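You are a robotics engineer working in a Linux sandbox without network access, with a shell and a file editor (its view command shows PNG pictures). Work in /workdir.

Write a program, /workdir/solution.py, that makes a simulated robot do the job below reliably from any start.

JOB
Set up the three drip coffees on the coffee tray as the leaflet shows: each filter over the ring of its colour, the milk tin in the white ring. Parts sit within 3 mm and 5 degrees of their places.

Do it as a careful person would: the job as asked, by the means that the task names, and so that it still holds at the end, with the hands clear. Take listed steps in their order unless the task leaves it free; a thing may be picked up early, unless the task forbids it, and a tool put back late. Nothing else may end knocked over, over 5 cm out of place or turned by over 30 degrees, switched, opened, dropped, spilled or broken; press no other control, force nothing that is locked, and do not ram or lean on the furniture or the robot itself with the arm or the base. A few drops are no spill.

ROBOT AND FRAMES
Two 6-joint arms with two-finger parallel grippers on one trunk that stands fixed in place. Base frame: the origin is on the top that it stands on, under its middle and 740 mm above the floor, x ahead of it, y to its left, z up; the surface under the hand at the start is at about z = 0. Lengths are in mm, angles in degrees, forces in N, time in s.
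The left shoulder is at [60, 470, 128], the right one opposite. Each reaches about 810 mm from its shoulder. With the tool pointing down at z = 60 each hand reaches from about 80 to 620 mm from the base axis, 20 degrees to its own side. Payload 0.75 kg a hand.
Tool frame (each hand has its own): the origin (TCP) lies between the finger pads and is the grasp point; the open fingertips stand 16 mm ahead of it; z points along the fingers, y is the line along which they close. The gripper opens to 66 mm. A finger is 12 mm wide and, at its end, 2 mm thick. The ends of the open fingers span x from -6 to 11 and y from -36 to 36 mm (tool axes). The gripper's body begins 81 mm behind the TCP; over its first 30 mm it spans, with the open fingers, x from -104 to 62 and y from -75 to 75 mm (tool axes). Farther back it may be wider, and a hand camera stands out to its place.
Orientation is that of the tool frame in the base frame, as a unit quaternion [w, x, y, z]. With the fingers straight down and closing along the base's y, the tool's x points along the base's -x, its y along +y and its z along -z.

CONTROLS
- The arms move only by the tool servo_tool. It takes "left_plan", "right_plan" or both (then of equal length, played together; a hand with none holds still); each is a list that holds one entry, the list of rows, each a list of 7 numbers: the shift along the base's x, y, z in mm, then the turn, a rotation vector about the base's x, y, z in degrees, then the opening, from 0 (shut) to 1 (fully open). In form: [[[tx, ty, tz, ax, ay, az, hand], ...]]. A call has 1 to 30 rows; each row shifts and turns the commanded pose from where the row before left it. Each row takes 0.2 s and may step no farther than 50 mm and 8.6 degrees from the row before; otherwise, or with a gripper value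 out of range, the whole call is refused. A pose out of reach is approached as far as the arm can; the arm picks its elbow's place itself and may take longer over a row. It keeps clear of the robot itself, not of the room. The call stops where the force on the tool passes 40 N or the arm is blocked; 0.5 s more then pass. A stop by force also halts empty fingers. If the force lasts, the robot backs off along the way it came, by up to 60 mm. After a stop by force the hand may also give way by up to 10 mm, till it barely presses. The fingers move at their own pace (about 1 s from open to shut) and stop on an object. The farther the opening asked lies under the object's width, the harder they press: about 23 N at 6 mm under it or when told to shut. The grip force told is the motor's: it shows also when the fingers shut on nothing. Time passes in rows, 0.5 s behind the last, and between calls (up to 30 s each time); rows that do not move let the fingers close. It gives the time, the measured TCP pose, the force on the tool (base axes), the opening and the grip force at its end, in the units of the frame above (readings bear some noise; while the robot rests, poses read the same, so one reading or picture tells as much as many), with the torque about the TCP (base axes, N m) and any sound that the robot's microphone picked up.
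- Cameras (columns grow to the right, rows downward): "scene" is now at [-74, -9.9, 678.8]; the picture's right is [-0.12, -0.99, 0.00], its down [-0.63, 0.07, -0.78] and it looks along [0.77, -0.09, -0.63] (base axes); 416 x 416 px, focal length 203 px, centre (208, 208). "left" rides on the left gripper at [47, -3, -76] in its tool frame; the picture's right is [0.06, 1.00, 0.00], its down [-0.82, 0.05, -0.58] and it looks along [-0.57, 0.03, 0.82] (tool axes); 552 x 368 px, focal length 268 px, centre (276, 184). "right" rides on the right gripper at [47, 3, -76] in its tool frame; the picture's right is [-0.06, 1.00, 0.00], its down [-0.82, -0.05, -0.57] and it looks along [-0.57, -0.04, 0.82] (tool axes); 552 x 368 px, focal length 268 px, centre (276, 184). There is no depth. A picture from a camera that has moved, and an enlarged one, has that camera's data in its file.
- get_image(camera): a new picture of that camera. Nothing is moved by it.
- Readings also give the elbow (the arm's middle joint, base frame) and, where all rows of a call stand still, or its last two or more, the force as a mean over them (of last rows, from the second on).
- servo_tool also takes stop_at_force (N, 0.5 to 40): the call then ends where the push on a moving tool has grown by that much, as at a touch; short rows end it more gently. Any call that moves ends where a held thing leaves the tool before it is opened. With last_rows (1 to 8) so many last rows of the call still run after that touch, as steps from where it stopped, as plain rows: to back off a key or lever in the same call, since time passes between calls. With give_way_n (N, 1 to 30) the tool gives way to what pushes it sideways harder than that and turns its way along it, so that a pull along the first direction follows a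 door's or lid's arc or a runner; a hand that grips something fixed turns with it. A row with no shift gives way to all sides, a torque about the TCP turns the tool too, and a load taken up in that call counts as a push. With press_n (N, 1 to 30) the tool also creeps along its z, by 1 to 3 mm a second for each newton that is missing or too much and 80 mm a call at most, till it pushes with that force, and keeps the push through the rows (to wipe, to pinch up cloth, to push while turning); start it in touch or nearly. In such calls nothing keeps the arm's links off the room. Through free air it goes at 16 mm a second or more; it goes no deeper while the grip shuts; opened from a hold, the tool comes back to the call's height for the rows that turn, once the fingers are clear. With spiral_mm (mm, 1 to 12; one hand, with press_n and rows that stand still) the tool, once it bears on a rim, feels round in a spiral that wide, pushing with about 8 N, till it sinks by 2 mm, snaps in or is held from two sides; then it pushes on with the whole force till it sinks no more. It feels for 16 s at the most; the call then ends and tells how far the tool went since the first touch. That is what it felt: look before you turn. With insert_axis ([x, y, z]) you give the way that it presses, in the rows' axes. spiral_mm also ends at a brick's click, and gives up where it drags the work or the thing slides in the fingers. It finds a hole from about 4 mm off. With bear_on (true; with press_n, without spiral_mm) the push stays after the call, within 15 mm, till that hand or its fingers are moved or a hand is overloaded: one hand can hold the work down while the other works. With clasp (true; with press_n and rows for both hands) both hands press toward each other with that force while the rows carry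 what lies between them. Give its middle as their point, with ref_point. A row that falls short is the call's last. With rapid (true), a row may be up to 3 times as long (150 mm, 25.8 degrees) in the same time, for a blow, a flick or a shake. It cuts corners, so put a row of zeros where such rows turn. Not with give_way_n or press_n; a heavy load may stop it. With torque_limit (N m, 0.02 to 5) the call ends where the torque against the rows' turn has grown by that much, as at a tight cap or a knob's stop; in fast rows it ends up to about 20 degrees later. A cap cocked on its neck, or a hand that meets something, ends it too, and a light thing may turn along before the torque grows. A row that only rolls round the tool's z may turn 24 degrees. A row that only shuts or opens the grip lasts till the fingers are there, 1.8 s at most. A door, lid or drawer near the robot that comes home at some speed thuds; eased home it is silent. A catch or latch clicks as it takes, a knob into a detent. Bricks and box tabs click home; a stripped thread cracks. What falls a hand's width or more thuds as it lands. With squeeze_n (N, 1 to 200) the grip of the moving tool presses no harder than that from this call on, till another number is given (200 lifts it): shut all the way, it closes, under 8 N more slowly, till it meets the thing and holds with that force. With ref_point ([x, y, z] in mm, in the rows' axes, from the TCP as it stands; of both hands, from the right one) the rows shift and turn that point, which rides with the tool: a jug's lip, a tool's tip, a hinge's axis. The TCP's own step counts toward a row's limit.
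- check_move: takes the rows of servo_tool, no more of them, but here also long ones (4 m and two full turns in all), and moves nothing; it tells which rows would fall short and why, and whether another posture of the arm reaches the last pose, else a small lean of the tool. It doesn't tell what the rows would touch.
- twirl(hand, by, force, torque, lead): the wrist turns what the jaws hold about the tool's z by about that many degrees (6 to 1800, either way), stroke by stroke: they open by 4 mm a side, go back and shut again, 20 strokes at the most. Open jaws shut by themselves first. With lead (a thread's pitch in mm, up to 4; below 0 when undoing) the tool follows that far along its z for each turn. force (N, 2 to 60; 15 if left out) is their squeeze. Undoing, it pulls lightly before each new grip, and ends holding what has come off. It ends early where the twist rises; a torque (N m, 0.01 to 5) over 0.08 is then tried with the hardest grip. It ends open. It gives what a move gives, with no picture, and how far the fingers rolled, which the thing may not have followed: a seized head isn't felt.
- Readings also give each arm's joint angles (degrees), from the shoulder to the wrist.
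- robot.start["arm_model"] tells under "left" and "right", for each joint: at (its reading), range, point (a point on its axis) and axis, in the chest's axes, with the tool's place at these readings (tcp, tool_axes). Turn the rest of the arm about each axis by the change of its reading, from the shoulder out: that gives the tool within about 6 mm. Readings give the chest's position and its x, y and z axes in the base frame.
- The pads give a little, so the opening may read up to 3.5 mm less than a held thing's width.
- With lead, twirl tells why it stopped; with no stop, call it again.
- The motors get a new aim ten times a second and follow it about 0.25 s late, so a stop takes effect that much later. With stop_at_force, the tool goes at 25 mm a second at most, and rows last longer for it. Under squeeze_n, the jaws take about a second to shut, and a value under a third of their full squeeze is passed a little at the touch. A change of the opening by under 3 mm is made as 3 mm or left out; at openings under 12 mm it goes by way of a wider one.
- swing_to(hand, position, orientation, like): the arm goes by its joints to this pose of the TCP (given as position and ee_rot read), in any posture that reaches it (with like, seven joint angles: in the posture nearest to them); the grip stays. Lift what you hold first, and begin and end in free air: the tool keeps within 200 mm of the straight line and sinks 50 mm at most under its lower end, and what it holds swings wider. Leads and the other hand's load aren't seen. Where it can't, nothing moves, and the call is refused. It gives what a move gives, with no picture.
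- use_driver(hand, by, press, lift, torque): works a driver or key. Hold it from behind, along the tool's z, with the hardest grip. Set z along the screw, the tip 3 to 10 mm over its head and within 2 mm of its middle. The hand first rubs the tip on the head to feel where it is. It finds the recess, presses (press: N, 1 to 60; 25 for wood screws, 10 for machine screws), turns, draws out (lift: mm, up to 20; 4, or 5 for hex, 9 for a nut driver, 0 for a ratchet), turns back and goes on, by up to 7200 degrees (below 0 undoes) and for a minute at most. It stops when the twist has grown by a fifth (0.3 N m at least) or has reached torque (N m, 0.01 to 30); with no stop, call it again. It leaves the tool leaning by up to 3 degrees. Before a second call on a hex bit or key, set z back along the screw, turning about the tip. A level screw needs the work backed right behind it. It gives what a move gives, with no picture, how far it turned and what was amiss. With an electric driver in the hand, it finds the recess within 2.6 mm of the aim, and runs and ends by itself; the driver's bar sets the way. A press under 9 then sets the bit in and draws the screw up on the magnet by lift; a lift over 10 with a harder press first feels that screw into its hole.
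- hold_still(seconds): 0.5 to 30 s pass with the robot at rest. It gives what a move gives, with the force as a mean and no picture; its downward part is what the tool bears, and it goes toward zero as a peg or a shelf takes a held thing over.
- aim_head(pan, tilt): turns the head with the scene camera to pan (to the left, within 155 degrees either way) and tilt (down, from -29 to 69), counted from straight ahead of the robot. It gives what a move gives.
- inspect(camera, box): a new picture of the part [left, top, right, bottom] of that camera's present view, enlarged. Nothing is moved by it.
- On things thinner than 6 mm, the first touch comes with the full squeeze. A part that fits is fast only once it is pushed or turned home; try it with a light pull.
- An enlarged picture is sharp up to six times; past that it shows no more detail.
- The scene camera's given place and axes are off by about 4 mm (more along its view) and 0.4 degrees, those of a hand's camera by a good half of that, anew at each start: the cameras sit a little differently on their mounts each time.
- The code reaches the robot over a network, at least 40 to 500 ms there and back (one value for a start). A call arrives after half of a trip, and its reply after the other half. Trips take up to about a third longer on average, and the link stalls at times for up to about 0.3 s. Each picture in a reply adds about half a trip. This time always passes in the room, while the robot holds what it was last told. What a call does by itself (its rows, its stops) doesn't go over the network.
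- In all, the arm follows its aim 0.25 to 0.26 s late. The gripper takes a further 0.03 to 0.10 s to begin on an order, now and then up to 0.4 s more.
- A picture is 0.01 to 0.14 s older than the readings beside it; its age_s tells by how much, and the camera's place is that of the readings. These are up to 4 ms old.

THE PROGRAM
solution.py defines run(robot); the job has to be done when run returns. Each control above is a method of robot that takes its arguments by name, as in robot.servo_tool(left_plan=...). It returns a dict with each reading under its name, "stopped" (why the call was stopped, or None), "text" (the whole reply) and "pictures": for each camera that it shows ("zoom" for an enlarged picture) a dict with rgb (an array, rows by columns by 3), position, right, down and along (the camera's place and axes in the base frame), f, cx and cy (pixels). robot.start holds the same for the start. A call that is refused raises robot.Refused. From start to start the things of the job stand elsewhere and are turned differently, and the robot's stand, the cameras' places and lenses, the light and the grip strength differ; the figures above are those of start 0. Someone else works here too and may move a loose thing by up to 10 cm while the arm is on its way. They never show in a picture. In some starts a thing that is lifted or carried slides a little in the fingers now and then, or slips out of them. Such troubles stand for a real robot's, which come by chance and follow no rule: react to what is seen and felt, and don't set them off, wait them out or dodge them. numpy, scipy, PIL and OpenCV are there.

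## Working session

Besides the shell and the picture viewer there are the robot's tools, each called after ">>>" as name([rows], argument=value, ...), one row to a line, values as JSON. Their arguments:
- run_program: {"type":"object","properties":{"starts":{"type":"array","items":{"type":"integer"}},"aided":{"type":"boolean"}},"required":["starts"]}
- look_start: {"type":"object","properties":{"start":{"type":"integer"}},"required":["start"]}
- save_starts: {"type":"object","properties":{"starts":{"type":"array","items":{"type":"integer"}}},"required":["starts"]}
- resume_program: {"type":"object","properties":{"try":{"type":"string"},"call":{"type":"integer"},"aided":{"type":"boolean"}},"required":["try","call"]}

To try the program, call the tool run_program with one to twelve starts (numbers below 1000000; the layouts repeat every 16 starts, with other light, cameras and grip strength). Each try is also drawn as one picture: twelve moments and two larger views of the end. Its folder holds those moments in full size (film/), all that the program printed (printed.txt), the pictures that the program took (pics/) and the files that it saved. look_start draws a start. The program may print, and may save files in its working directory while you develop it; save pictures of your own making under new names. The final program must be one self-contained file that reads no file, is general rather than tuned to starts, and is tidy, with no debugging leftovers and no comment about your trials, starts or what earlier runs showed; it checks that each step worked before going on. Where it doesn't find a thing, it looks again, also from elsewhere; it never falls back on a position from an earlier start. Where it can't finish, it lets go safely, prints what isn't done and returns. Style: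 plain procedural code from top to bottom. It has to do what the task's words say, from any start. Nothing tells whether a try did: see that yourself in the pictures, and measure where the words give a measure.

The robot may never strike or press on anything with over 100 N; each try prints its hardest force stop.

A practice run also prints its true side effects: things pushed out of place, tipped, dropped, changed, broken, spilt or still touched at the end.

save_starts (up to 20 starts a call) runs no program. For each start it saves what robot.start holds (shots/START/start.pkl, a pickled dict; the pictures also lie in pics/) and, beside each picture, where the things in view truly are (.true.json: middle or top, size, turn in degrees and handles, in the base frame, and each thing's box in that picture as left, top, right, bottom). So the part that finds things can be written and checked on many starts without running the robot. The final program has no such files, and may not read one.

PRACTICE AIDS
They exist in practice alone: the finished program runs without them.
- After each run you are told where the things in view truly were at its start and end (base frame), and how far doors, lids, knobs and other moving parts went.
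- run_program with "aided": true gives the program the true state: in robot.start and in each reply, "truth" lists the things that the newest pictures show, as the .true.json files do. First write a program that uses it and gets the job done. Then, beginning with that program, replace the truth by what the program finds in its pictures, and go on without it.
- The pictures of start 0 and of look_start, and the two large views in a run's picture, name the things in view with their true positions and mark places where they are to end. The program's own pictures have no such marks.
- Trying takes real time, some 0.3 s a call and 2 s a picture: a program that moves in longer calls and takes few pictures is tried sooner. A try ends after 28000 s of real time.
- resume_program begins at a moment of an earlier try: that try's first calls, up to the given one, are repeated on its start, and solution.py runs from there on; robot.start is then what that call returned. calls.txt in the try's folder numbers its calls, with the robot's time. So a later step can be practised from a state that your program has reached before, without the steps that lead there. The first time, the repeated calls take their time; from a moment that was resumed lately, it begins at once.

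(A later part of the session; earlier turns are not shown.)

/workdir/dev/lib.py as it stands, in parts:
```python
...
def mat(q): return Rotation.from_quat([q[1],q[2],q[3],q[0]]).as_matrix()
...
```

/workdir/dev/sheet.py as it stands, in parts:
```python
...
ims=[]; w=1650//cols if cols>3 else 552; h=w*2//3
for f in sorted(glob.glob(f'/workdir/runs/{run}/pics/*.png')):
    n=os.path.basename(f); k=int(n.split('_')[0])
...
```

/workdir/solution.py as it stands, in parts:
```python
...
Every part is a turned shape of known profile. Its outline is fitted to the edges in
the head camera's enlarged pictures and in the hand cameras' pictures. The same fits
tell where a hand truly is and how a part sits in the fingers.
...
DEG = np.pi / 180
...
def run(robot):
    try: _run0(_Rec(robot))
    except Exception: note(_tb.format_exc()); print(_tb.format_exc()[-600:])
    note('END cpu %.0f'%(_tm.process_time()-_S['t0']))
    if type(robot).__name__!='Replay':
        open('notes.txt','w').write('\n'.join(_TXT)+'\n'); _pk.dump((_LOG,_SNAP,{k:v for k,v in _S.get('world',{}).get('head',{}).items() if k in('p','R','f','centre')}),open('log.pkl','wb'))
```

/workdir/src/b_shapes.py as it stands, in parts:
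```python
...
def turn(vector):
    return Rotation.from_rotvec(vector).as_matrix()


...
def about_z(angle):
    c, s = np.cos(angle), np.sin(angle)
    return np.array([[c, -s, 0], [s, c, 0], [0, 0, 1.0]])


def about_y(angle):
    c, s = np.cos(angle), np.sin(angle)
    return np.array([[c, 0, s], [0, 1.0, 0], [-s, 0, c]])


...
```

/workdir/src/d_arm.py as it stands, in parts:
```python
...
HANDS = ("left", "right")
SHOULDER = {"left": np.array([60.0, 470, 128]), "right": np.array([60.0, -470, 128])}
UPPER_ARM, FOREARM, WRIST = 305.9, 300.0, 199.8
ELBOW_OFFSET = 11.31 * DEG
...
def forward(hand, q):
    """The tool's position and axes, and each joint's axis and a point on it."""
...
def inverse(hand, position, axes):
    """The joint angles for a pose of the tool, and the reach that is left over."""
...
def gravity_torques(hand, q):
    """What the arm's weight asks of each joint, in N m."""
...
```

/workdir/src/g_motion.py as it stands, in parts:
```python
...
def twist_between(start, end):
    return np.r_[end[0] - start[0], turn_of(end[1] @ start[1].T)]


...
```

```bash
cd /workdir; ls runs/014_start10/pics | head -30 | tr '\n' ' '; cat > dev/replay.py <<'E'
# from replay import *; G=load(run); R=Replay(run); G['run'](R)   (uses the run's own solution.py)
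import pickle,glob,os,cv2,numpy as np
class Done(BaseException): pass
def pictures_by_call(run,L):
    files=sorted(glob.glob(f'/workdir/runs/{run}/pics/*.png'),key=lambda f:int(os.path.basename(f).split('_')[0]))
    out={}; k=0
    files=[f for f in files if not os.path.basename(f).startswith('000_')]
    for n,(name,kw,r) in enumerate(L):
        if n==0: continue
        for cam in r.get('pictures',{}):
            out[n,cam]=files[k]; k+=1
    assert k==len(files),(k,len(files))
    return out
class Replay:
    class Refused(Exception): pass
    def __init__(s,run,stop=None):
        s.L,s.S,s.H=pickle.load(open(f'/workdir/runs/{run}/log.pkl','rb')); s.n=0; s.stop=stop
        s.files=pictures_by_call(run,s.L); s.start=s.L[0][2]
    def reply(s,n):
        r=s.L[n][2]
        return dict(r,pictures={c:dict(p,rgb=cv2.imread(s.files[n,c])[:,:,::-1].copy()) for c,p in r.get('pictures',{}).items()})
    def __getattr__(s,name):
        def g(**kw):
            s.n+=1
            if s.stop and s.n>s.stop or s.n>=len(s.L): raise Done()
            assert s.L[s.n][0]==name,(s.n,name,s.L[s.n][0])
            return s.reply(s.n)
        return g
def load(run):
    G={'__name__':'sol'}; exec(compile(open(f'/workdir/runs/{run}/solution.py').read(),'sol','exec'),G); return G
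E
cat > dev/t21.py <<'E'
import sys; sys.path.insert(0,'dev')
from replay import *
np.set_printoptions(precision=2,suppress=True,linewidth=200)
run,a,b=sys.argv[1],int(sys.argv[2]),int(sys.argv[3])
G=load(run); R=Replay(run); DEG=np.pi/180
k=max(n for n in R.S if n<=a); world,arm,_,_=R.S[k]
print('sag',arm['sag']/DEG,'fric',arm['friction']/DEG,'err',arm['errors'][:10]/DEG,arm['errors'][10:13])
cmd=arm['command']; h=arm['hand']
for n in range(k+1,b+1):
    name,kw,r=R.L[n]
    if name!='servo_tool': print(n,name); continue
    for row in kw[h+'_plan'][0]: cmd=(cmd[0]+row[:3],G['turn'](np.array(row[3:6])*DEG)@cmd[1])
    qc,left=G['inverse'](h,*cmd); G['note_reading'](arm,r)
    print(n,'cmd',cmd[0],'left %.1f'%left,'read',arm['read'][0],'qc',qc/DEG,'qc-q',(qc-arm['q'])/DEG,'F',r[h+'_ft_force'],[l for l in r['text'].split('\n') if 'short' in l or 'reach' in l])
E
export OMP_NUM_THREADS=1; python3 dev/t21.py 014_start10 112 118; python3 dev/t21.py 014_start2 72 77;  python3 dev/t21.py 014_start2 431 437; python3 dev/t21.py 014_start15 280 288
```

```text
000_left.json 000_left.png 000_right.json 000_right.png 000_scene.json 000_scene.png 006_scene.json 006_scene.png 007_zoom.json 007_zoom.png 008_zoom.json 008_zoom.png 009_zoom.json 009_zoom.png 010_zoom.json 010_zoom.png 011_zoom.json 011_zoom.png 012_zoom.json 012_zoom.png 013_zoom.json 013_zoom.png 014_zoom.json 014_zoom.png 017_left.json 017_left.png 018_left.json 018_left.png 021_left.json 021_left.png sag [-0.09 -1.08 -0.85 -0.17  0.14 -0.01] fric [0.3  0.77 0.44 0.19 0.07 0.23] err [ 0.8  -0.05  0.01 -1.79  1.02 -2.37 -0.01  0.01  0.65  0.28] [-0.03  1.99  0.22]
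113 cmd [478.15 -81.45  76.07] left 7.1 read [479.2 -75.2  60.5] qc [-53.43  58.63  28.9    2.41  60.78   2.36] qc-q [-0.42 -0.89 -0.52  0.19 -0.64  0.3 ] F [-4.2, 6.3, -0.4] []
114 cmd [477.99 -80.93  94.58] left 7.9 read [478.2 -75.5  61. ] qc [-53.43  56.54  29.89   2.47  60.58   2.4 ] qc-q [-0.22 -2.19 -1.1  -0.24  0.27  0.38] F [4.6, -6.1, -0.7] []
115 cmd [482.72 -77.29  76.8 ] left 7.2 read [478.3 -76.5  60.8] qc [-52.82  58.48  29.     1.99  60.91   2.45] qc-q [ 0.37 -0.72 -1.1  -0.45  0.18  0.42] F [-4.6, 6.2, 0.4] []
116 cmd [483.05 -76.75  94.42] left 7.8 read [478.5 -75.6  60.2] qc [-52.76  56.62  29.71   1.96  60.81   2.49] qc-q [ 0.26 -2.46 -0.69 -0.06  0.14  0.25] F [4.0, -5.0, -1.5] []
117 cmd [480.25 -80.85  99.66] left 7.2 read [479.9 -76.3  72. ] qc [-53.26  56.59  29.     2.4   60.91   1.94] qc-q [-0.27 -2.41  0.5   0.3  -1.14 -0.48] F [-2.0, 2.7, -1.7] []
118 cmd [480.25 -80.85  99.66] left 7.2 read [480.2 -76.2  72.5] qc [-53.26  56.59  29.     2.4   60.91   1.94] qc-q [-0.24 -2.19  0.11  0.06 -0.82 -0.38] F [-1.4, 3.2, -0.1] []
sag [ 0.01 -1.26 -0.58  0.02 -0.1   0.01] fric [0.27 0.74 0.33 0.06 0.11 0.14] err [ 0.27 -0.14  0.05 -0.98 -1.14 -1.59  0.02  0.12 -0.17  0.18] [-6.54  1.7   0.31]
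71 cmd [668.54 -36.6   65.17] left 9.3 read [662.8 -36.4  47.8] qc [32.91 62.82 31.44 16.48 35.95 -3.16] qc-q [-0.2  -0.28 -1.92 -0.51  0.4   0.64] F [-6.4, -4.0, 0.2] []
72 cmd [676.78 -19.78  51.6 ] left 1.7 read [675.7 -26.1  33.3] qc [33.69 70.77 19.87 16.   36.2  -2.76] qc-q [ 0.36 -0.37 -1.59  0.03 -0.24  0.17] F [-5.6, -3.4, 1.0] []
73 cmd [676.95 -19.42  52.2 ] left 1.6 read [675.4 -24.2  33.3] qc [33.72 70.83 19.7  15.89 36.15 -2.33] qc-q [ 0.11  0.37 -3.46  0.29  1.5  -0.21] F [-4.5, -3.2, -0.5] []
74 cmd [680.58 -25.75  49.28] left 1.5 read [675.2 -24.2  31.8] qc [33.13 71.1  19.49 16.03 36.56 -2.78] qc-q [-0.51  0.34 -3.24  0.69  1.6  -0.63] F [2.4, 1.4, 0.6] []
75 cmd [680.76 -26.44  47.69] left 1.5 read [676.2 -24.4  31. ] qc [33.04 71.31 19.28 16.23 36.76 -2.98] qc-q [-0.3   0.71 -4.32 -1.32  2.88  1.06] F [3.3, 2.0, 3.7] []
76 cmd [678.79 -19.46  78.23] left 1.4 read [676.7 -24.5  44.8] qc [33.61 69.09 19.07 15.81 36.96 -2.53] qc-q [ 0.26 -1.48 -1.85 -0.32  0.34  0.31] F [1.0, 0.0, -0.3] []
77 cmd [654.26 -52.78  95.06] left 28.1 read [649.4 -50.8  61.5] qc [32.34 52.47 46.36 19.65 30.98 -7.13] qc-q [-0.3  -2.6  -0.04 -0.13 -0.22  0.13] F [6.1, 4.8, -1.6] []
sag [ 0.05 -1.66  0.18 -0.16 -0.53  0.09] fric [0.31 0.84 0.87 0.18 0.29 0.17] err [ 0.24  0.69  0.29 -0.85 -0.97 -1.61 -0.01  0.01  0.23 -0.21] [-6.72  1.42  0.92]
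432 cmd [426.48  27.42 230.5 ] left 31.9 read [432.   27.4 203.5] qc [53.37 32.26 48.69  0.86 65.39  0.85] qc-q [ 0.55 -2.81  0.72 -0.46 -0.92  0.25] F [4.2, 3.4, 0.6] []
433 cmd [428.13  30.74 243.79] left 28.9 read [433.3  29.3 213.1] qc [53.44 32.24 46.87  0.81 65.35  0.66] qc-q [ 0.59 -2.53 -0.26 -0.42 -0.69  0.36] F [2.4, 2.7, -0.9] []
434 cmd [426.19  29.34 209.22] left 31.9 read [429.7  26.8 197.1] qc [53.5  34.16 48.65  0.83 65.99  0.87] qc-q [ 0.4  -0.96 -0.19 -0.01 -0.25  0.08] F [-2.2, -2.5, 0.0] []
435 cmd [432.08  26.86 241.7 ] left 29.1 read [430.8  30.  214.1] qc [52.8  32.33 46.97  1.26 65.61  0.5 ] qc-q [-0.28 -2.15 -0.52  0.05 -0.32 -0.03] F [0.9, 2.9, -0.6] []
436 cmd [432.27  25.41 209.61] left 31.6 read [430.4  27.4 199.6] qc [52.77 34.23 48.48  1.04 66.    0.81] qc-q [-0.2  -0.97  0.18 -0.15 -0.42  0.24] F [-1.0, -0.9, 0.0] []
437 cmd [432.27  25.41 209.61] left 31.6 read [430.5  27.2 199.2] qc [52.77 34.23 48.48  1.04 66.    0.81] qc-q [-0.18 -0.93  0.03 -0.16 -0.31  0.27] F [0.6, 1.3, 0.7] []
sag [ 0.11 -1.57 -0.27  0.03 -0.2  -0.01] fric [0.29 0.77 0.36 0.22 0.04 0.29] err [-0.52  0.25 -1.06  1.67 -0.51 -2.58 -0.01  0.42  0.05 -0.14] [-11.2   -1.86   2.39]
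280 cmd [527.89 -67.42 242.67] left 4.2 read [531.7 -71.4 229.3] qc [40.96 42.92 24.83 -0.76 85.03  2.04] qc-q [ 0.51 -1.13 -0.05 -0.01 -0.56  0.4 ] F [-5.2, -4.5, -1.6] []
281 cmd [526.67 -71.3  245.02] left 10.2 read [531.6 -70.2 219.2] qc [40.66 38.82 32.39 -0.46 80.4   1.36] qc-q [ 0.2  -3.09  1.39  0.06 -1.04  0.01] F [7.3, 6.2, 3.2] []
282 get_image
283 cmd [525.67 -69.07 239.32] left 12.5 read [532.3 -70.3 213.3] qc [41.04 38.24 34.59 -0.97 78.76  2.09] qc-q [ 0.55 -2.73  0.61 -0.2  -0.46  0.47] F [6.8, 5.8, 1.8] []
284 cmd [526.96 -66.09 218.31] left 12.6 read [531.4 -69.5 205.2] qc [41.1  40.11 34.72 -0.75 78.8   2.14] qc-q [ 0.55 -1.31  0.25 -0.13 -0.39  0.26] F [-1.7, -1.9, -1.2] []
285 cmd [525.48 -67.81 244.46] left 11.6 read [530.5 -69.4 217.4] qc [41.14 38.22 33.82 -0.97 78.89  1.56] qc-q [ 0.44 -2.31 -0.26 -0.06 -0.31 -0.37] F [2.4, 0.9, -0.6] []
286 cmd [530.39 -70.5  218.59] left 12.6 read [530.3 -68.4 206.6] qc [40.5  40.08 34.69 -0.51 78.89  1.49] qc-q [-0.21 -1.1   0.01  0.18 -0.11 -0.19] F [-2.0, -2.4, -1.1] []
287 cmd [530.12 -73.03 242.09] left 11.7 read [532.  -68.6 216.4] qc [40.47 38.42 33.83 -0.93 78.97  2.06] qc-q [-0.07 -2.79  0.81 -0.4  -0.62  0.53] F [5.3, 6.1, 2.5] []
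288 cmd [530.12 -73.03 242.09] left 11.7 read [531.5 -68.9 217.6] qc [40.47 38.42 33.83 -0.93 78.97  2.06] qc-q [-0.11 -2.48  0.45 -0.32 -0.45  0.39] F [3.3, 3.0, 0.8] []
```

```bash
cd /workdir; cat > dev/t22.py <<'E'
from lib import *
out=[]
for f in sorted(glob.glob('/workdir/runs/014*/log.pkl')):
    L,S,H=pickle.load(open(f,'rb')); cmd={}; q={}; t=0
    for n,(name,kw,r) in enumerate(L):
        if 'left_position' not in r: continue
        new={h:inverse(h,np.array(r[h+'_position']),mat(r[h+'_ee_rot']))[0] for h in HANDS}
        if name=='swing_to': cmd[kw['hand']]=(np.array(kw['position']),mat(kw['orientation']))
        if name=='servo_tool':
            for h in HANDS:
                if h+'_plan' in kw and h in cmd:
                    path=[inverse(h,*cmd[h])[0]]
                    for row in kw[h+'_plan'][0]:
                        cmd[h]=(cmd[h][0]+row[:3],turn(np.array(row[3:6])*DEG)@cmd[h][1]); path.append(inverse(h,*cmd[h])[0])
                    ja=np.array(r[h+'_joint angles'])
                    if not r['stopped']: out.append(dict(run=f.split('/')[3],n=n,hand=h,path=np.array(path),q0=q[h],q=new[h],ja=ja,dt=r['time']-t,F=r[h+'_ft_force'],w=r[h+'_opening'],g=r[h+'_gripper_force'],cmd=cmd[h]))
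        q=new; t=r['time']
pickle.dump(out,open('/tmp/joint.pkl','wb')); print(len(out))
still=[o for o in out if np.abs(o['path'][-1]-o['path'][0]).max()<1e-9 and len(o['path'])==3]
for lo,hi in((13,25),(25,35),(35,50),(50,70),(70,100),(100,170)):
    d=np.array([(o['q']-o['q0'])/DEG for o in still if lo<o['q'][2]/DEG<=hi]); print(lo,hi,len(d),d.mean(0),d.std(0))
for o in out[300:310]: print(o['q']/DEG,o['ja'])
E
cd dev; OMP_NUM_THREADS=1 python3 t22.py
```

```text
2920
13 25 0 nan nan
25 35 9 [-0.03  0.02 -0.04  0.06  0.11 -0.09] [0.04 0.37 0.86 0.2  0.73 0.25]
35 50 64 [-0.01  0.02  0.07 -0.   -0.14 -0.  ] [0.05 0.18 0.43 0.18 0.46 0.17]
50 70 116 [ 0.    0.02  0.11  0.01 -0.1  -0.01] [0.04 0.16 0.3  0.2  0.36 0.17]
70 100 77 [ 0.01  0.06 -0.04 -0.02 -0.05 -0.01] [0.08 0.14 0.23 0.35 0.26 0.4 ]
100 170 68 [ 0.03  0.04  0.01 -0.04 -0.08  0.03] [0.1  0.1  0.11 0.45 0.24 0.45]
[34.74 37.13 49.74  4.27 79.53  1.32] [34.7 37.2  0.  49.7  4.3 79.5  1.3]
[ -3.14 -20.78  97.08   4.59 104.5    0.16] [ -3.1 -20.7   0.   97.    4.5 104.6   0.2]
[ -3.07 -20.85  97.05   4.48 104.25   0.19] [ -3.1 -20.7   0.   96.9   4.5 104.3   0.2]
[-19.61  27.88  68.89   1.36  62.35  -2.11] [19.6 28.   0.  68.7 -1.4 62.5  2.1]
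[-19.62  30.84  68.96   1.69  59.25  -2.3 ] [19.6 31.   0.  68.8 -1.7 59.4  2.3]
[-19.65  30.93  69.09   1.34  58.97  -2.33] [19.7 31.1  0.  68.8 -1.3 59.2  2.2]
[-19.71  31.14  68.99   1.66  59.28  -2.41] [19.7 31.3  0.  68.8 -1.6 59.4  2.3]
[-19.6   33.46  69.02   1.23  56.74  -1.94] [19.6 33.6  0.  68.8 -1.3 56.9  2. ]
[-19.54  33.49  68.96   1.18  56.67  -1.64] [19.5 33.6  0.  68.8 -1.2 56.7  1.6]
[-19.54  32.96  67.13   1.31  59.52  -1.65] [19.5 33.1  0.  66.9 -1.4 59.7  1.6]/workdir/dev/t22.py:21: RuntimeWarning: Mean of empty slice.
  d=np.array([(o['q']-o['q0'])/DEG for o in still if lo<o['q'][2]/DEG<=hi]); print(lo,hi,len(d),d.mean(0),d.std(0))
numpy/_core/_methods.py:144: RuntimeWarning: invalid value encountered in scalar divide
  ret = ret.dtype.type(ret / rcount)
numpy/_core/_methods.py:222: RuntimeWarning: Degrees of freedom <= 0 for slice
  ret = _var(a, axis=axis, dtype=dtype, out=out, ddof=ddof,
numpy/_core/_methods.py:180: RuntimeWarning: invalid value encountered in divide
  arrmean = um.true_divide(arrmean, div, out=arrmean,
numpy/_core/_methods.py:214: RuntimeWarning: invalid value encountered in scalar divide
  ret = ret.dtype.type(ret / rcount)
```

```bash
cd /workdir; cat > dev/t23.py <<'E'
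from lib import *
from scipy.optimize import least_squares
D=[]
for f in sorted(glob.glob('/workdir/runs/014*/log.pkl')):
    L,S,H=pickle.load(open(f,'rb'))
    for n,(name,kw,r) in enumerate(L):
        if name=='servo_tool':
            for h in HANDS:
                if h+'_plan' in kw:
                    pic=L[n+1][2]['pictures'].get(h) if n+1<len(L) else None
                    D.append((f.split('/')[3],h,np.array(r[h+'_joint angles']),np.array(r[h+'_position']),mat(r[h+'_ee_rot']),np.array(r['chest position']),np.array(r['chest axes']),pic))
def qof(h,ja): 
    s=-1 if h=='left' else 1
    return np.array([s*ja[0],ja[1],ja[3],s*ja[4],ja[5],s*ja[6]])*DEG
for run in sorted({d[0] for d in D}):
  for h in HANDS:
    E=np.array([twist_between(forward(h,qof(h,d[2]))[:2],(d[3],d[4])) for d in D if d[0]==run and d[1]==h])/[1,1,1,DEG,DEG,DEG]
    print(run,h,len(E),E.mean(0),E.std(0))
d=[d for d in D if d[7]][5]; print(d[7],d[5],d[6])
print(L[0][2]['arm_model'])
E
cd dev; OMP_NUM_THREADS=1 python3 t23.py
```

```text
014_start10 left 39 [-0.27  0.1   0.53 -0.05 -0.01  0.02] [0.25 0.2  0.42 0.06 0.05 0.06]
014_start10 right 58 [-0.26 -0.13  0.25  0.02 -0.01 -0.06] [0.22 0.25 0.38 0.06 0.07 0.06]
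014_start12 left 51 [-0.32  0.14  0.26 -0.03 -0.02  0.03] [0.27 0.23 0.37 0.05 0.07 0.06]
014_start12 right 30 [-0.31 -0.11  0.12  0.02 -0.03 -0.03] [0.24 0.21 0.31 0.05 0.05 0.06]
014_start13 left 119 [-0.29  0.15  0.37 -0.04 -0.01  0.04] [0.25 0.25 0.38 0.06 0.07 0.06]
014_start13 right 248 [-0.25 -0.14  0.34  0.02 -0.03 -0.05] [0.26 0.29 0.35 0.06 0.07 0.06]
014_start14 left 128 [-0.26  0.17  0.29 -0.04 -0.02  0.05] [0.27 0.26 0.39 0.06 0.07 0.07]
014_start14 right 244 [-0.22 -0.13  0.35  0.04 -0.03 -0.04] [0.27 0.29 0.36 0.06 0.07 0.06]
014_start15 left 114 [-0.26  0.16  0.36 -0.03 -0.03  0.04] [0.27 0.25 0.36 0.06 0.06 0.06]
014_start15 right 147 [-0.25 -0.15  0.34  0.03 -0.03 -0.03] [0.24 0.28 0.34 0.06 0.06 0.06]
014_start2 left 110 [-0.24  0.2   0.34 -0.03 -0.02  0.05] [0.24 0.29 0.36 0.06 0.06 0.05]
014_start2 right 204 [-0.24 -0.13  0.33  0.03 -0.03 -0.05] [0.26 0.3  0.38 0.05 0.07 0.06]
014_start3 left 132 [-0.23  0.16  0.35 -0.04 -0.02  0.04] [0.25 0.29 0.37 0.06 0.06 0.06]
014_start3 right 227 [-0.28 -0.12  0.32  0.04 -0.03 -0.03] [0.24 0.29 0.35 0.06 0.07 0.06]
014_start5 left 135 [-0.22  0.19  0.33 -0.05 -0.02  0.05] [0.25 0.24 0.39 0.06 0.07 0.06]
014_start5 right 188 [-0.27 -0.15  0.34  0.04 -0.03 -0.04] [0.24 0.29 0.35 0.06 0.06 0.06]
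014_start6 left 128 [-0.26  0.12  0.32 -0.04 -0.03  0.03] [0.26 0.24 0.36 0.06 0.06 0.07]
014_start6 right 200 [-0.27 -0.17  0.31  0.04 -0.03 -0.04] [0.26 0.28 0.39 0.06 0.07 0.06]
014_start7 left 126 [-0.27  0.12  0.3  -0.04 -0.03  0.03] [0.25 0.24 0.38 0.06 0.06 0.06]
014_start7 right 203 [-0.27 -0.17  0.29  0.03 -0.03 -0.04] [0.25 0.27 0.38 0.06 0.07 0.06]
014_start8 left 37 [-0.23  0.07  0.33 -0.04 -0.04  0.04] [0.23 0.26 0.41 0.05 0.06 0.06]
014_start8 right 77 [-0.27 -0.1   0.29  0.04 -0.03 -0.03] [0.23 0.29 0.38 0.06 0.06 0.05]
{'position': array([413.4, -20.8, 118.7]), 'right': array([0.67, 0.74, 0.04]), 'down': array([ 0.19, -0.22,  0.96]), 'along': array([ 0.72, -0.63, -0.29]), 'f': 267.7, 'cx': 276.0, 'cy': 184.0, 'age_s': 0.106} [  0.    0.1 128.3] [[1. 0. 0.]
 [0. 1. 0.]
 [0. 0. 1.]]
{'left': {'at': [54.09, 27.89, 0.0, 51.86, 0.09, 101.57, 53.61], 'range': [[-175.0, 175.0], [-104.0, 70.0], [0.0, 0.0], [2.0, 178.0], [-175.0, 175.0], [-105.0, 126.0], [-175.0, 175.0]], 'point': [[60.0, 470.0, -48.0], [60.0, 470.0, 0.0], [60.0, 470.0, 0.0], [173.2, 313.7, 237.3], [288.6, 154.3, 272.9], [346.3, 74.6, 290.7], [344.8, 76.5, 186.0]], 'axis': [[0.0, 0.0, -1.0], [0.8099, 0.5866, 0.0], [0.0, 0.0, 0.0], [0.8099, 0.5866, 0.0], [-0.5772, 0.797, -0.178], [0.8101, 0.5864, -0.0015], [0.0147, -0.0177, 0.9997]], 'slides': [False, False, False, False, False, False, False], 'tcp': [343.5, 78.2, 91.1], 'tool_axes': [[-0.9999, 0.0077, 0.014], [0.0079, 0.9998, 0.0176], [-0.0139, 0.0177, -0.9997]]}, 'right': {'at': [39.55, 3.15, 0.0, 87.53, 0.05, 90.45, 39.33], 'range': [[-175.0, 175.0], [-104.0, 70.0], [0.0, 0.0], [2.0, 178.0], [-175.0, 175.0], [-105.0, 126.0], [-175.0, 175.0]], 'point': [[60.0, -470.0, -48.0], [60.0, -470.0, 0.0], [60.0, -470.0, 0.0], [118.6, -421.6, 296.3], [272.8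, -294.3, 294.0], [349.9, -230.6, 292.8], [348.2, -231.9, 188.1]], 'axis': [[0.0, 0.0, 1.0], [-0.6367, 0.7711, 0.0], [0.0, 0.0, 0.0], [-0.6367, 0.7711, 0.0], [0.771, 0.6367, -0.0118], [-0.6367, 0.7711, 0.0009], [-0.0157, -0.0118, -0.9998]], 'slides': [False, False, False, False, False, False, False], 'tcp': [346.8, -233.0, 93.1], 'tool_axes': [[-0.9999, -0.0029, 0.015], [-0.0031, 0.9999, -0.0117], [-0.015, -0.0118, -0.9998]]}}
```

```bash
cd /workdir; cat > dev/t24.py <<'E'
exec(open('t23.py').read().split('for run in')[0])
def fw(h,q,x):
    s=1 if h=='left' else -1
    heading=about_z(q[0]+s*x[7]); elbow=np.array([x[0],s*x[1],x[2]])+heading@about_y(q[1]+x[3])[:,2]*x[4]
    fa=heading@about_y(q[1]+q[2]+x[8]); axes=fa@about_z(q[3])@about_y(q[4]+x[9])@about_z(q[5])
    return elbow+fa[:,2]*x[5]+axes[:,2]*x[6],axes
S=D[::4]
def res(x): return np.concatenate([twist_between(fw(d[1],qof(d[1],d[2]),x),(d[3],d[4]))/[.3,.3,.3,.06*DEG,.06*DEG,.06*DEG] for d in S])
x0=np.array([60,470,128,ELBOW_OFFSET,UPPER_ARM,FOREARM,WRIST,0,0,0])
for free in (range(7),range(10)):
    free=list(free)
    def r2(y):
        x=x0.copy(); x[free]=y; return res(x)
    o=least_squares(r2,x0[free]); x=x0.copy(); x[free]=o.x; x[[3,7,8,9]]/=DEG; print(x,res(x0).std(),o.fun.reshape(-1,6).mean(0),o.fun.reshape(-1,6).std(0))
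E
cd dev; OMP_NUM_THREADS=1 python3 t24.py
```

```text
[ 60.02 469.99 128.13  11.23 305.83 300.04 199.78   0.     0.     0.  ] 1.2555547249031878 [-0.   -0.01  0.    0.09 -0.44 -0.17] [0.78 0.86 1.17 1.15 1.11 1.16]
[ 59.75 469.82 128.01  11.24 305.76 300.02 199.77   0.03  -0.03  -0.01] 1.2555547249031878 [-0.    0.04 -0.    0.04  0.11 -0.04] [0.81 0.9  1.18 1.01 1.1  0.97]
```

```bash
cd /workdir; sed -i 's/^UPPER_ARM, FOREARM, WRIST = .*/UPPER_ARM, FOREARM, WRIST = 305.85, 300.0, 199.8/; s/^ELBOW_OFFSET = .*/ELBOW_OFFSET = 11.23 * DEG/; s/470, 128\]/470, 128.1]/g' src/d_arm.py; grep -n "SHOULDER =" src/d_arm.py; cd dev; sed -i "s/        new={h:inverse.*/        new={h:(lambda ja,s:np.array([s*ja[0],ja[1],ja[3],s*ja[4],ja[5],s*ja[6]])*DEG)(r[h+'_joint angles'],-1 if h=='left' else 1) for h in HANDS}/; /^still=/,\$d" t22.py; OMP_NUM_THREADS=1 python3 t22.py; cat > t25.py <<'E'
from lib import *
import matplotlib; matplotlib.use('Agg'); import matplotlib.pyplot as plt
out=pickle.load(open('/tmp/joint.pkl','rb'))
fig,ax=plt.subplots(3,4,figsize=(17,11)); ax=ax.ravel()
for j in range(6):
    X=[]
    for o in out:
        if len(o['path'])<4: continue
        moved=(o['q']-o['q0'])[j]/DEG; d=np.diff(o['path'][:,j])
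        if abs(moved)>0.35 and (np.sign(d[-3:])==np.sign(moved)).all():
            X.append((gravity_torques(o['hand'],o['q'])[j],o['q'][2]/DEG,(o['path'][-1]-o['q'])[j]/DEG,np.sign(moved),abs(moved),o['q'][j]/DEG))
    X=np.array(X)
    ax[2*j].scatter(X[:,0] if j in(1,2,3,4) else X[:,5],X[:,2],c=X[:,3],s=5,cmap='coolwarm'); ax[2*j].set_title(f'j{j} vs torque'); ax[2*j].grid()
    ax[2*j+1].scatter(X[:,1],X[:,2],c=X[:,3],s=5,cmap='coolwarm'); ax[2*j+1].set_title(f'j{j} vs elbow'); ax[2*j+1].grid()
plt.tight_layout(); plt.savefig('../viz/a.png',dpi=90)
E
OMP_NUM_THREADS=1 python3 t25.py
```

```text
4:SHOULDER = {"left": np.array([60.0, 470, 128.1]), "right": np.array([60.0, -470, 128.1])}
2920Traceback (most recent call last):
  File "/workdir/dev/t25.py", line 2, in <module>
    import matplotlib; matplotlib.use('Agg'); import matplotlib.pyplot as plt
    ^^^^^^^^^^^^^^^^^
ModuleNotFoundError: No module named 'matplotlib'
```

View /workdir/viz/a.png

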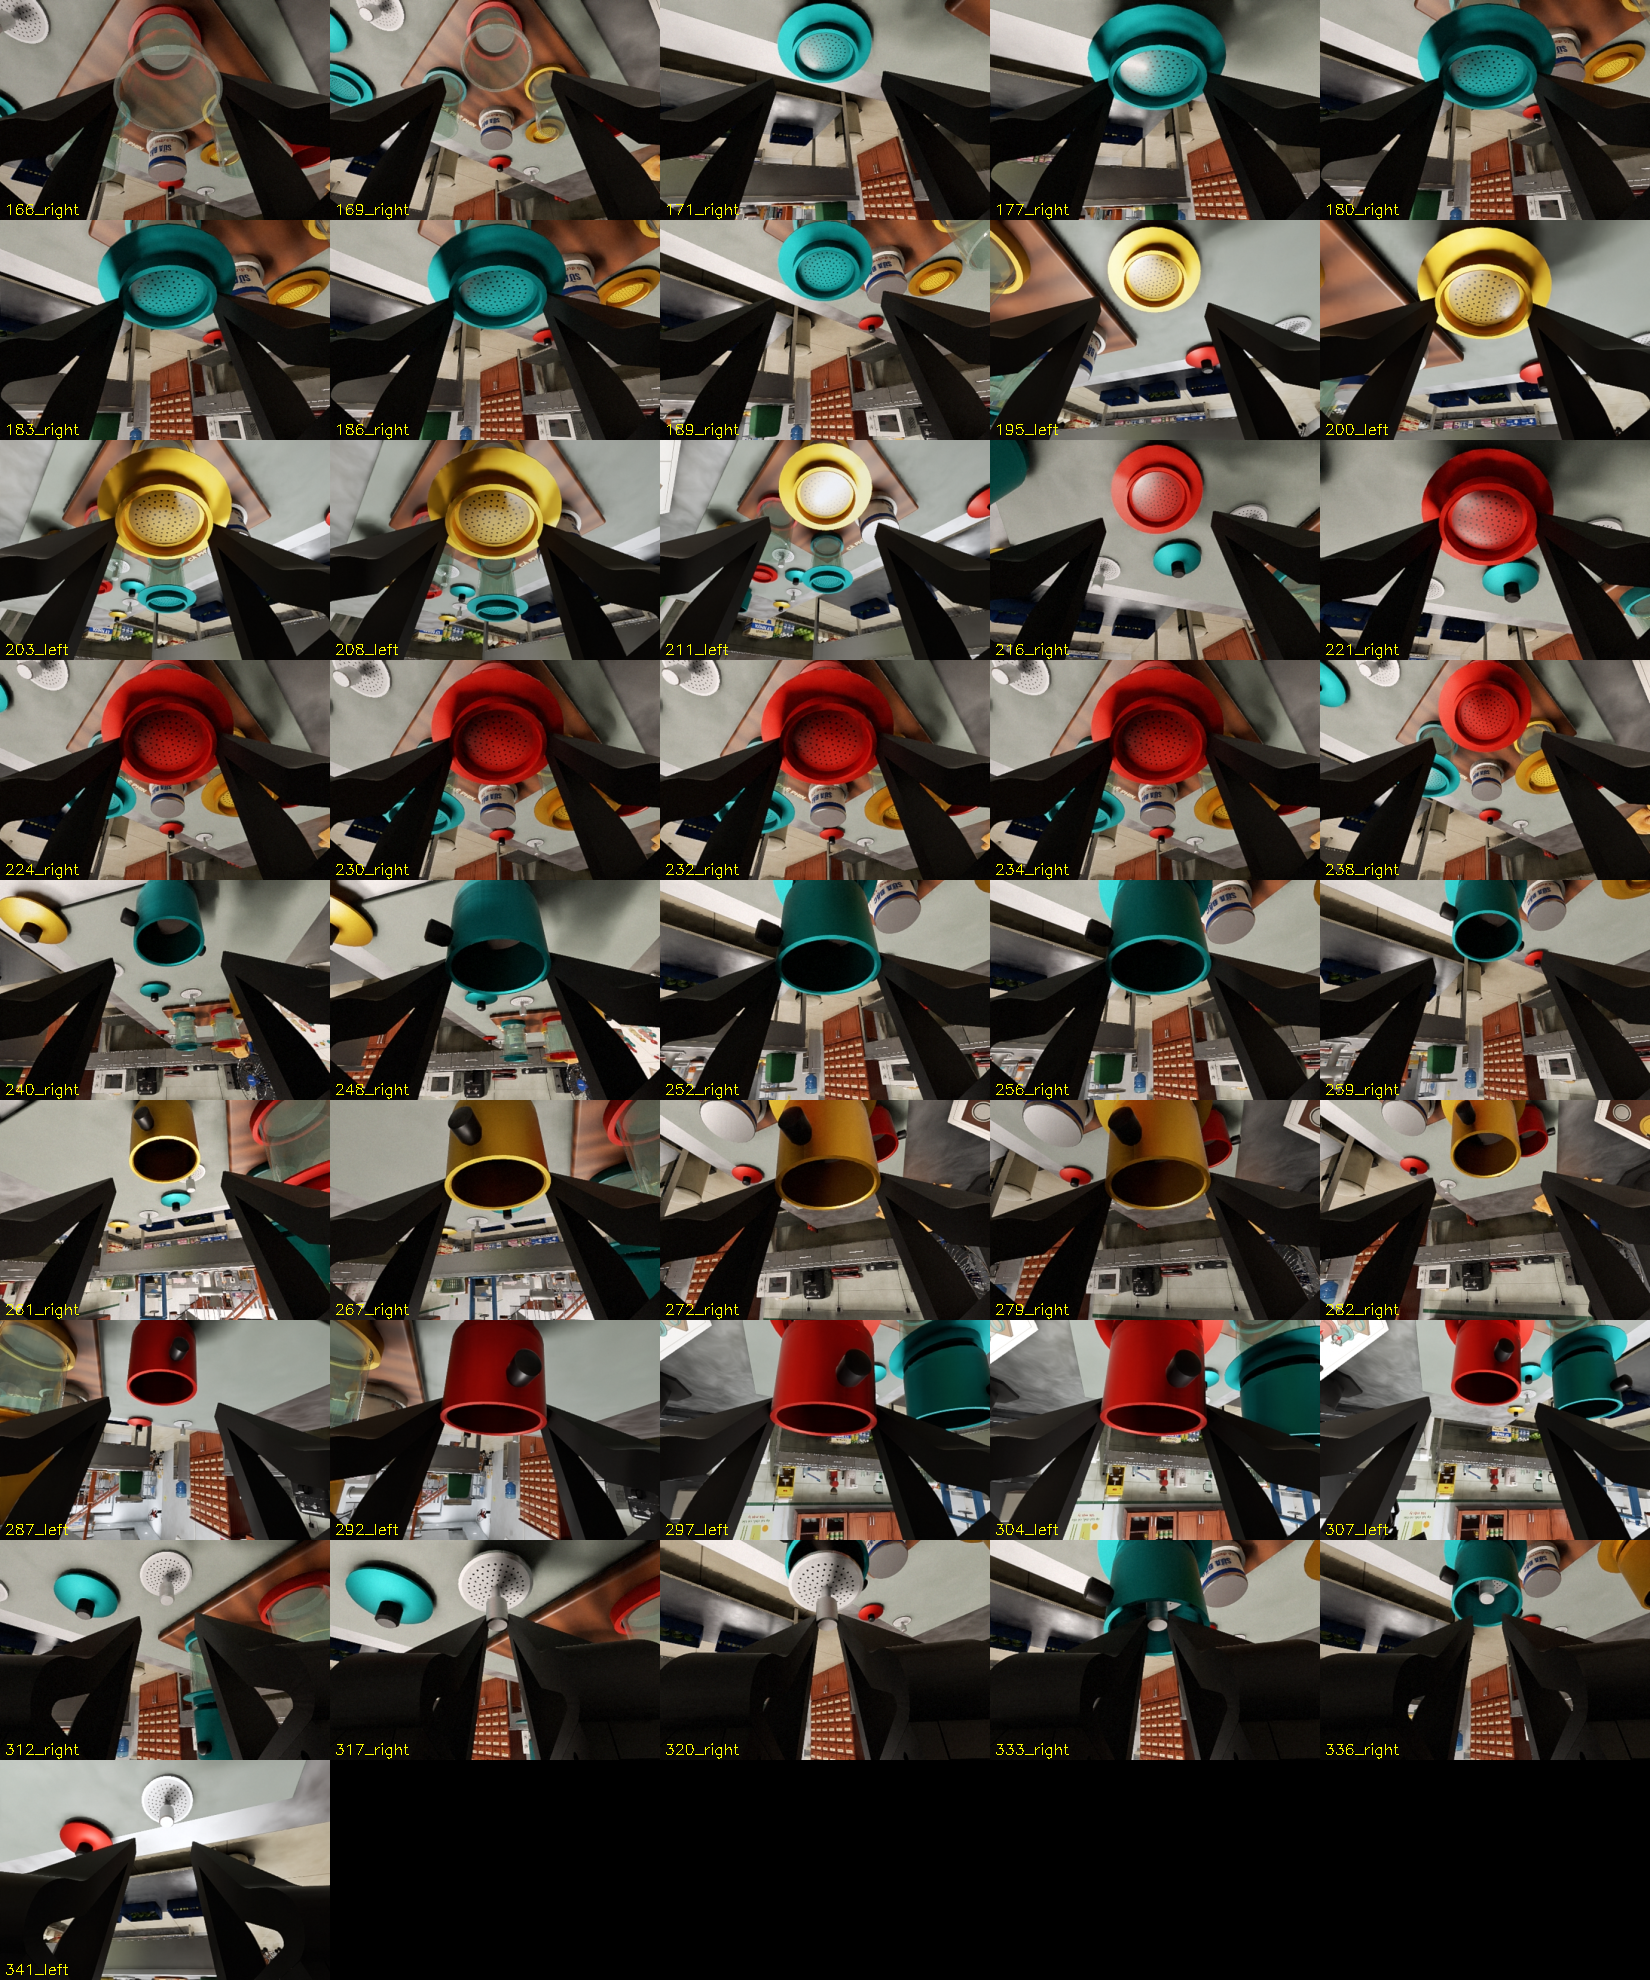

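```bash
cd /workdir/dev; cat > plot.py <<'E'
import numpy as np,cv2
def scatter(x,y,c=None,title='',size=(400,300),ylim=None):
    w,h=size; im=np.full((h,w,3),255,np.uint8); x,y=np.asarray(x,float),np.asarray(y,float)
    x0,x1=x.min(),x.max()+1e-9; y0,y1=ylim or np.percentile(y,[.3,99.7])
    X=lambda v:int(40+(v-x0)/(x1-x0)*(w-50)); Y=lambda v:int(h-20-(v-y0)/(y1-y0+1e-9)*(h-40))
    def ticks(a,b):
        s=10**np.floor(np.log10((b-a)/4+1e-12)); s*=[k for k in(1,2,5,10) if (b-a)/(s*k)<9][0]; return np.arange(np.ceil(a/s),np.floor(b/s)+1)*s
    for t in ticks(x0,x1): cv2.line(im,(X(t),20),(X(t),h-20),(220,)*3); cv2.putText(im,'%g'%round(t,4),(X(t)-10,h-5),0,.35,(0,0,0))
    for t in ticks(y0,y1): cv2.line(im,(40,Y(t)),(w,Y(t)),(220,)*3); cv2.putText(im,'%g'%round(t,4),(2,Y(t)+4),0,.35,(0,0,0))
    pal=[(200,0,0),(0,0,220),(0,150,0),(0,160,220),(180,0,180),(0,0,0)]
    for k in range(len(x)): cv2.circle(im,(X(x[k]),Y(y[k])),1,pal[0 if c is None else int(c[k])%6],-1)
    cv2.putText(im,title,(45,14),0,.45,(0,0,0)); return im
def sheet(ims,cols,f='/workdir/viz/a.png'):
    ims=ims+[ims[0]*0]*(-len(ims)%cols); cv2.imwrite(f,np.vstack([np.hstack(ims[i:i+cols]) for i in range(0,len(ims),cols)]))
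E
cat > t25.py <<'E'
from lib import *
from plot import *
out=pickle.load(open('/tmp/joint.pkl','rb')); ims=[]
for j in range(6):
    X=[]
    for o in out:
        if len(o['path'])<4: continue
        moved=(o['q']-o['q0'])[j]/DEG; d=np.diff(o['path'][:,j])
        if abs(moved)>0.35 and (np.sign(d[-3:])==np.sign(moved)).all():
            X.append((gravity_torques(o['hand'],o['q'])[j],o['q'][2]/DEG,(o['path'][-1]-o['q'])[j]/DEG,moved>0,abs(moved),o['q'][j]/DEG))
    X=np.array(X)
    ims+=[scatter(X[:,0] if j in(1,2,3,4) else X[:,5],X[:,2],X[:,3],f'j{j} vs torque',(330,260)),scatter(X[:,1],X[:,2],X[:,3],f'j{j} vs elbow',(330,260))]
sheet(ims,4)
E
OMP_NUM_THREADS=1 python3 t25.py
```

```text
(no output)
```

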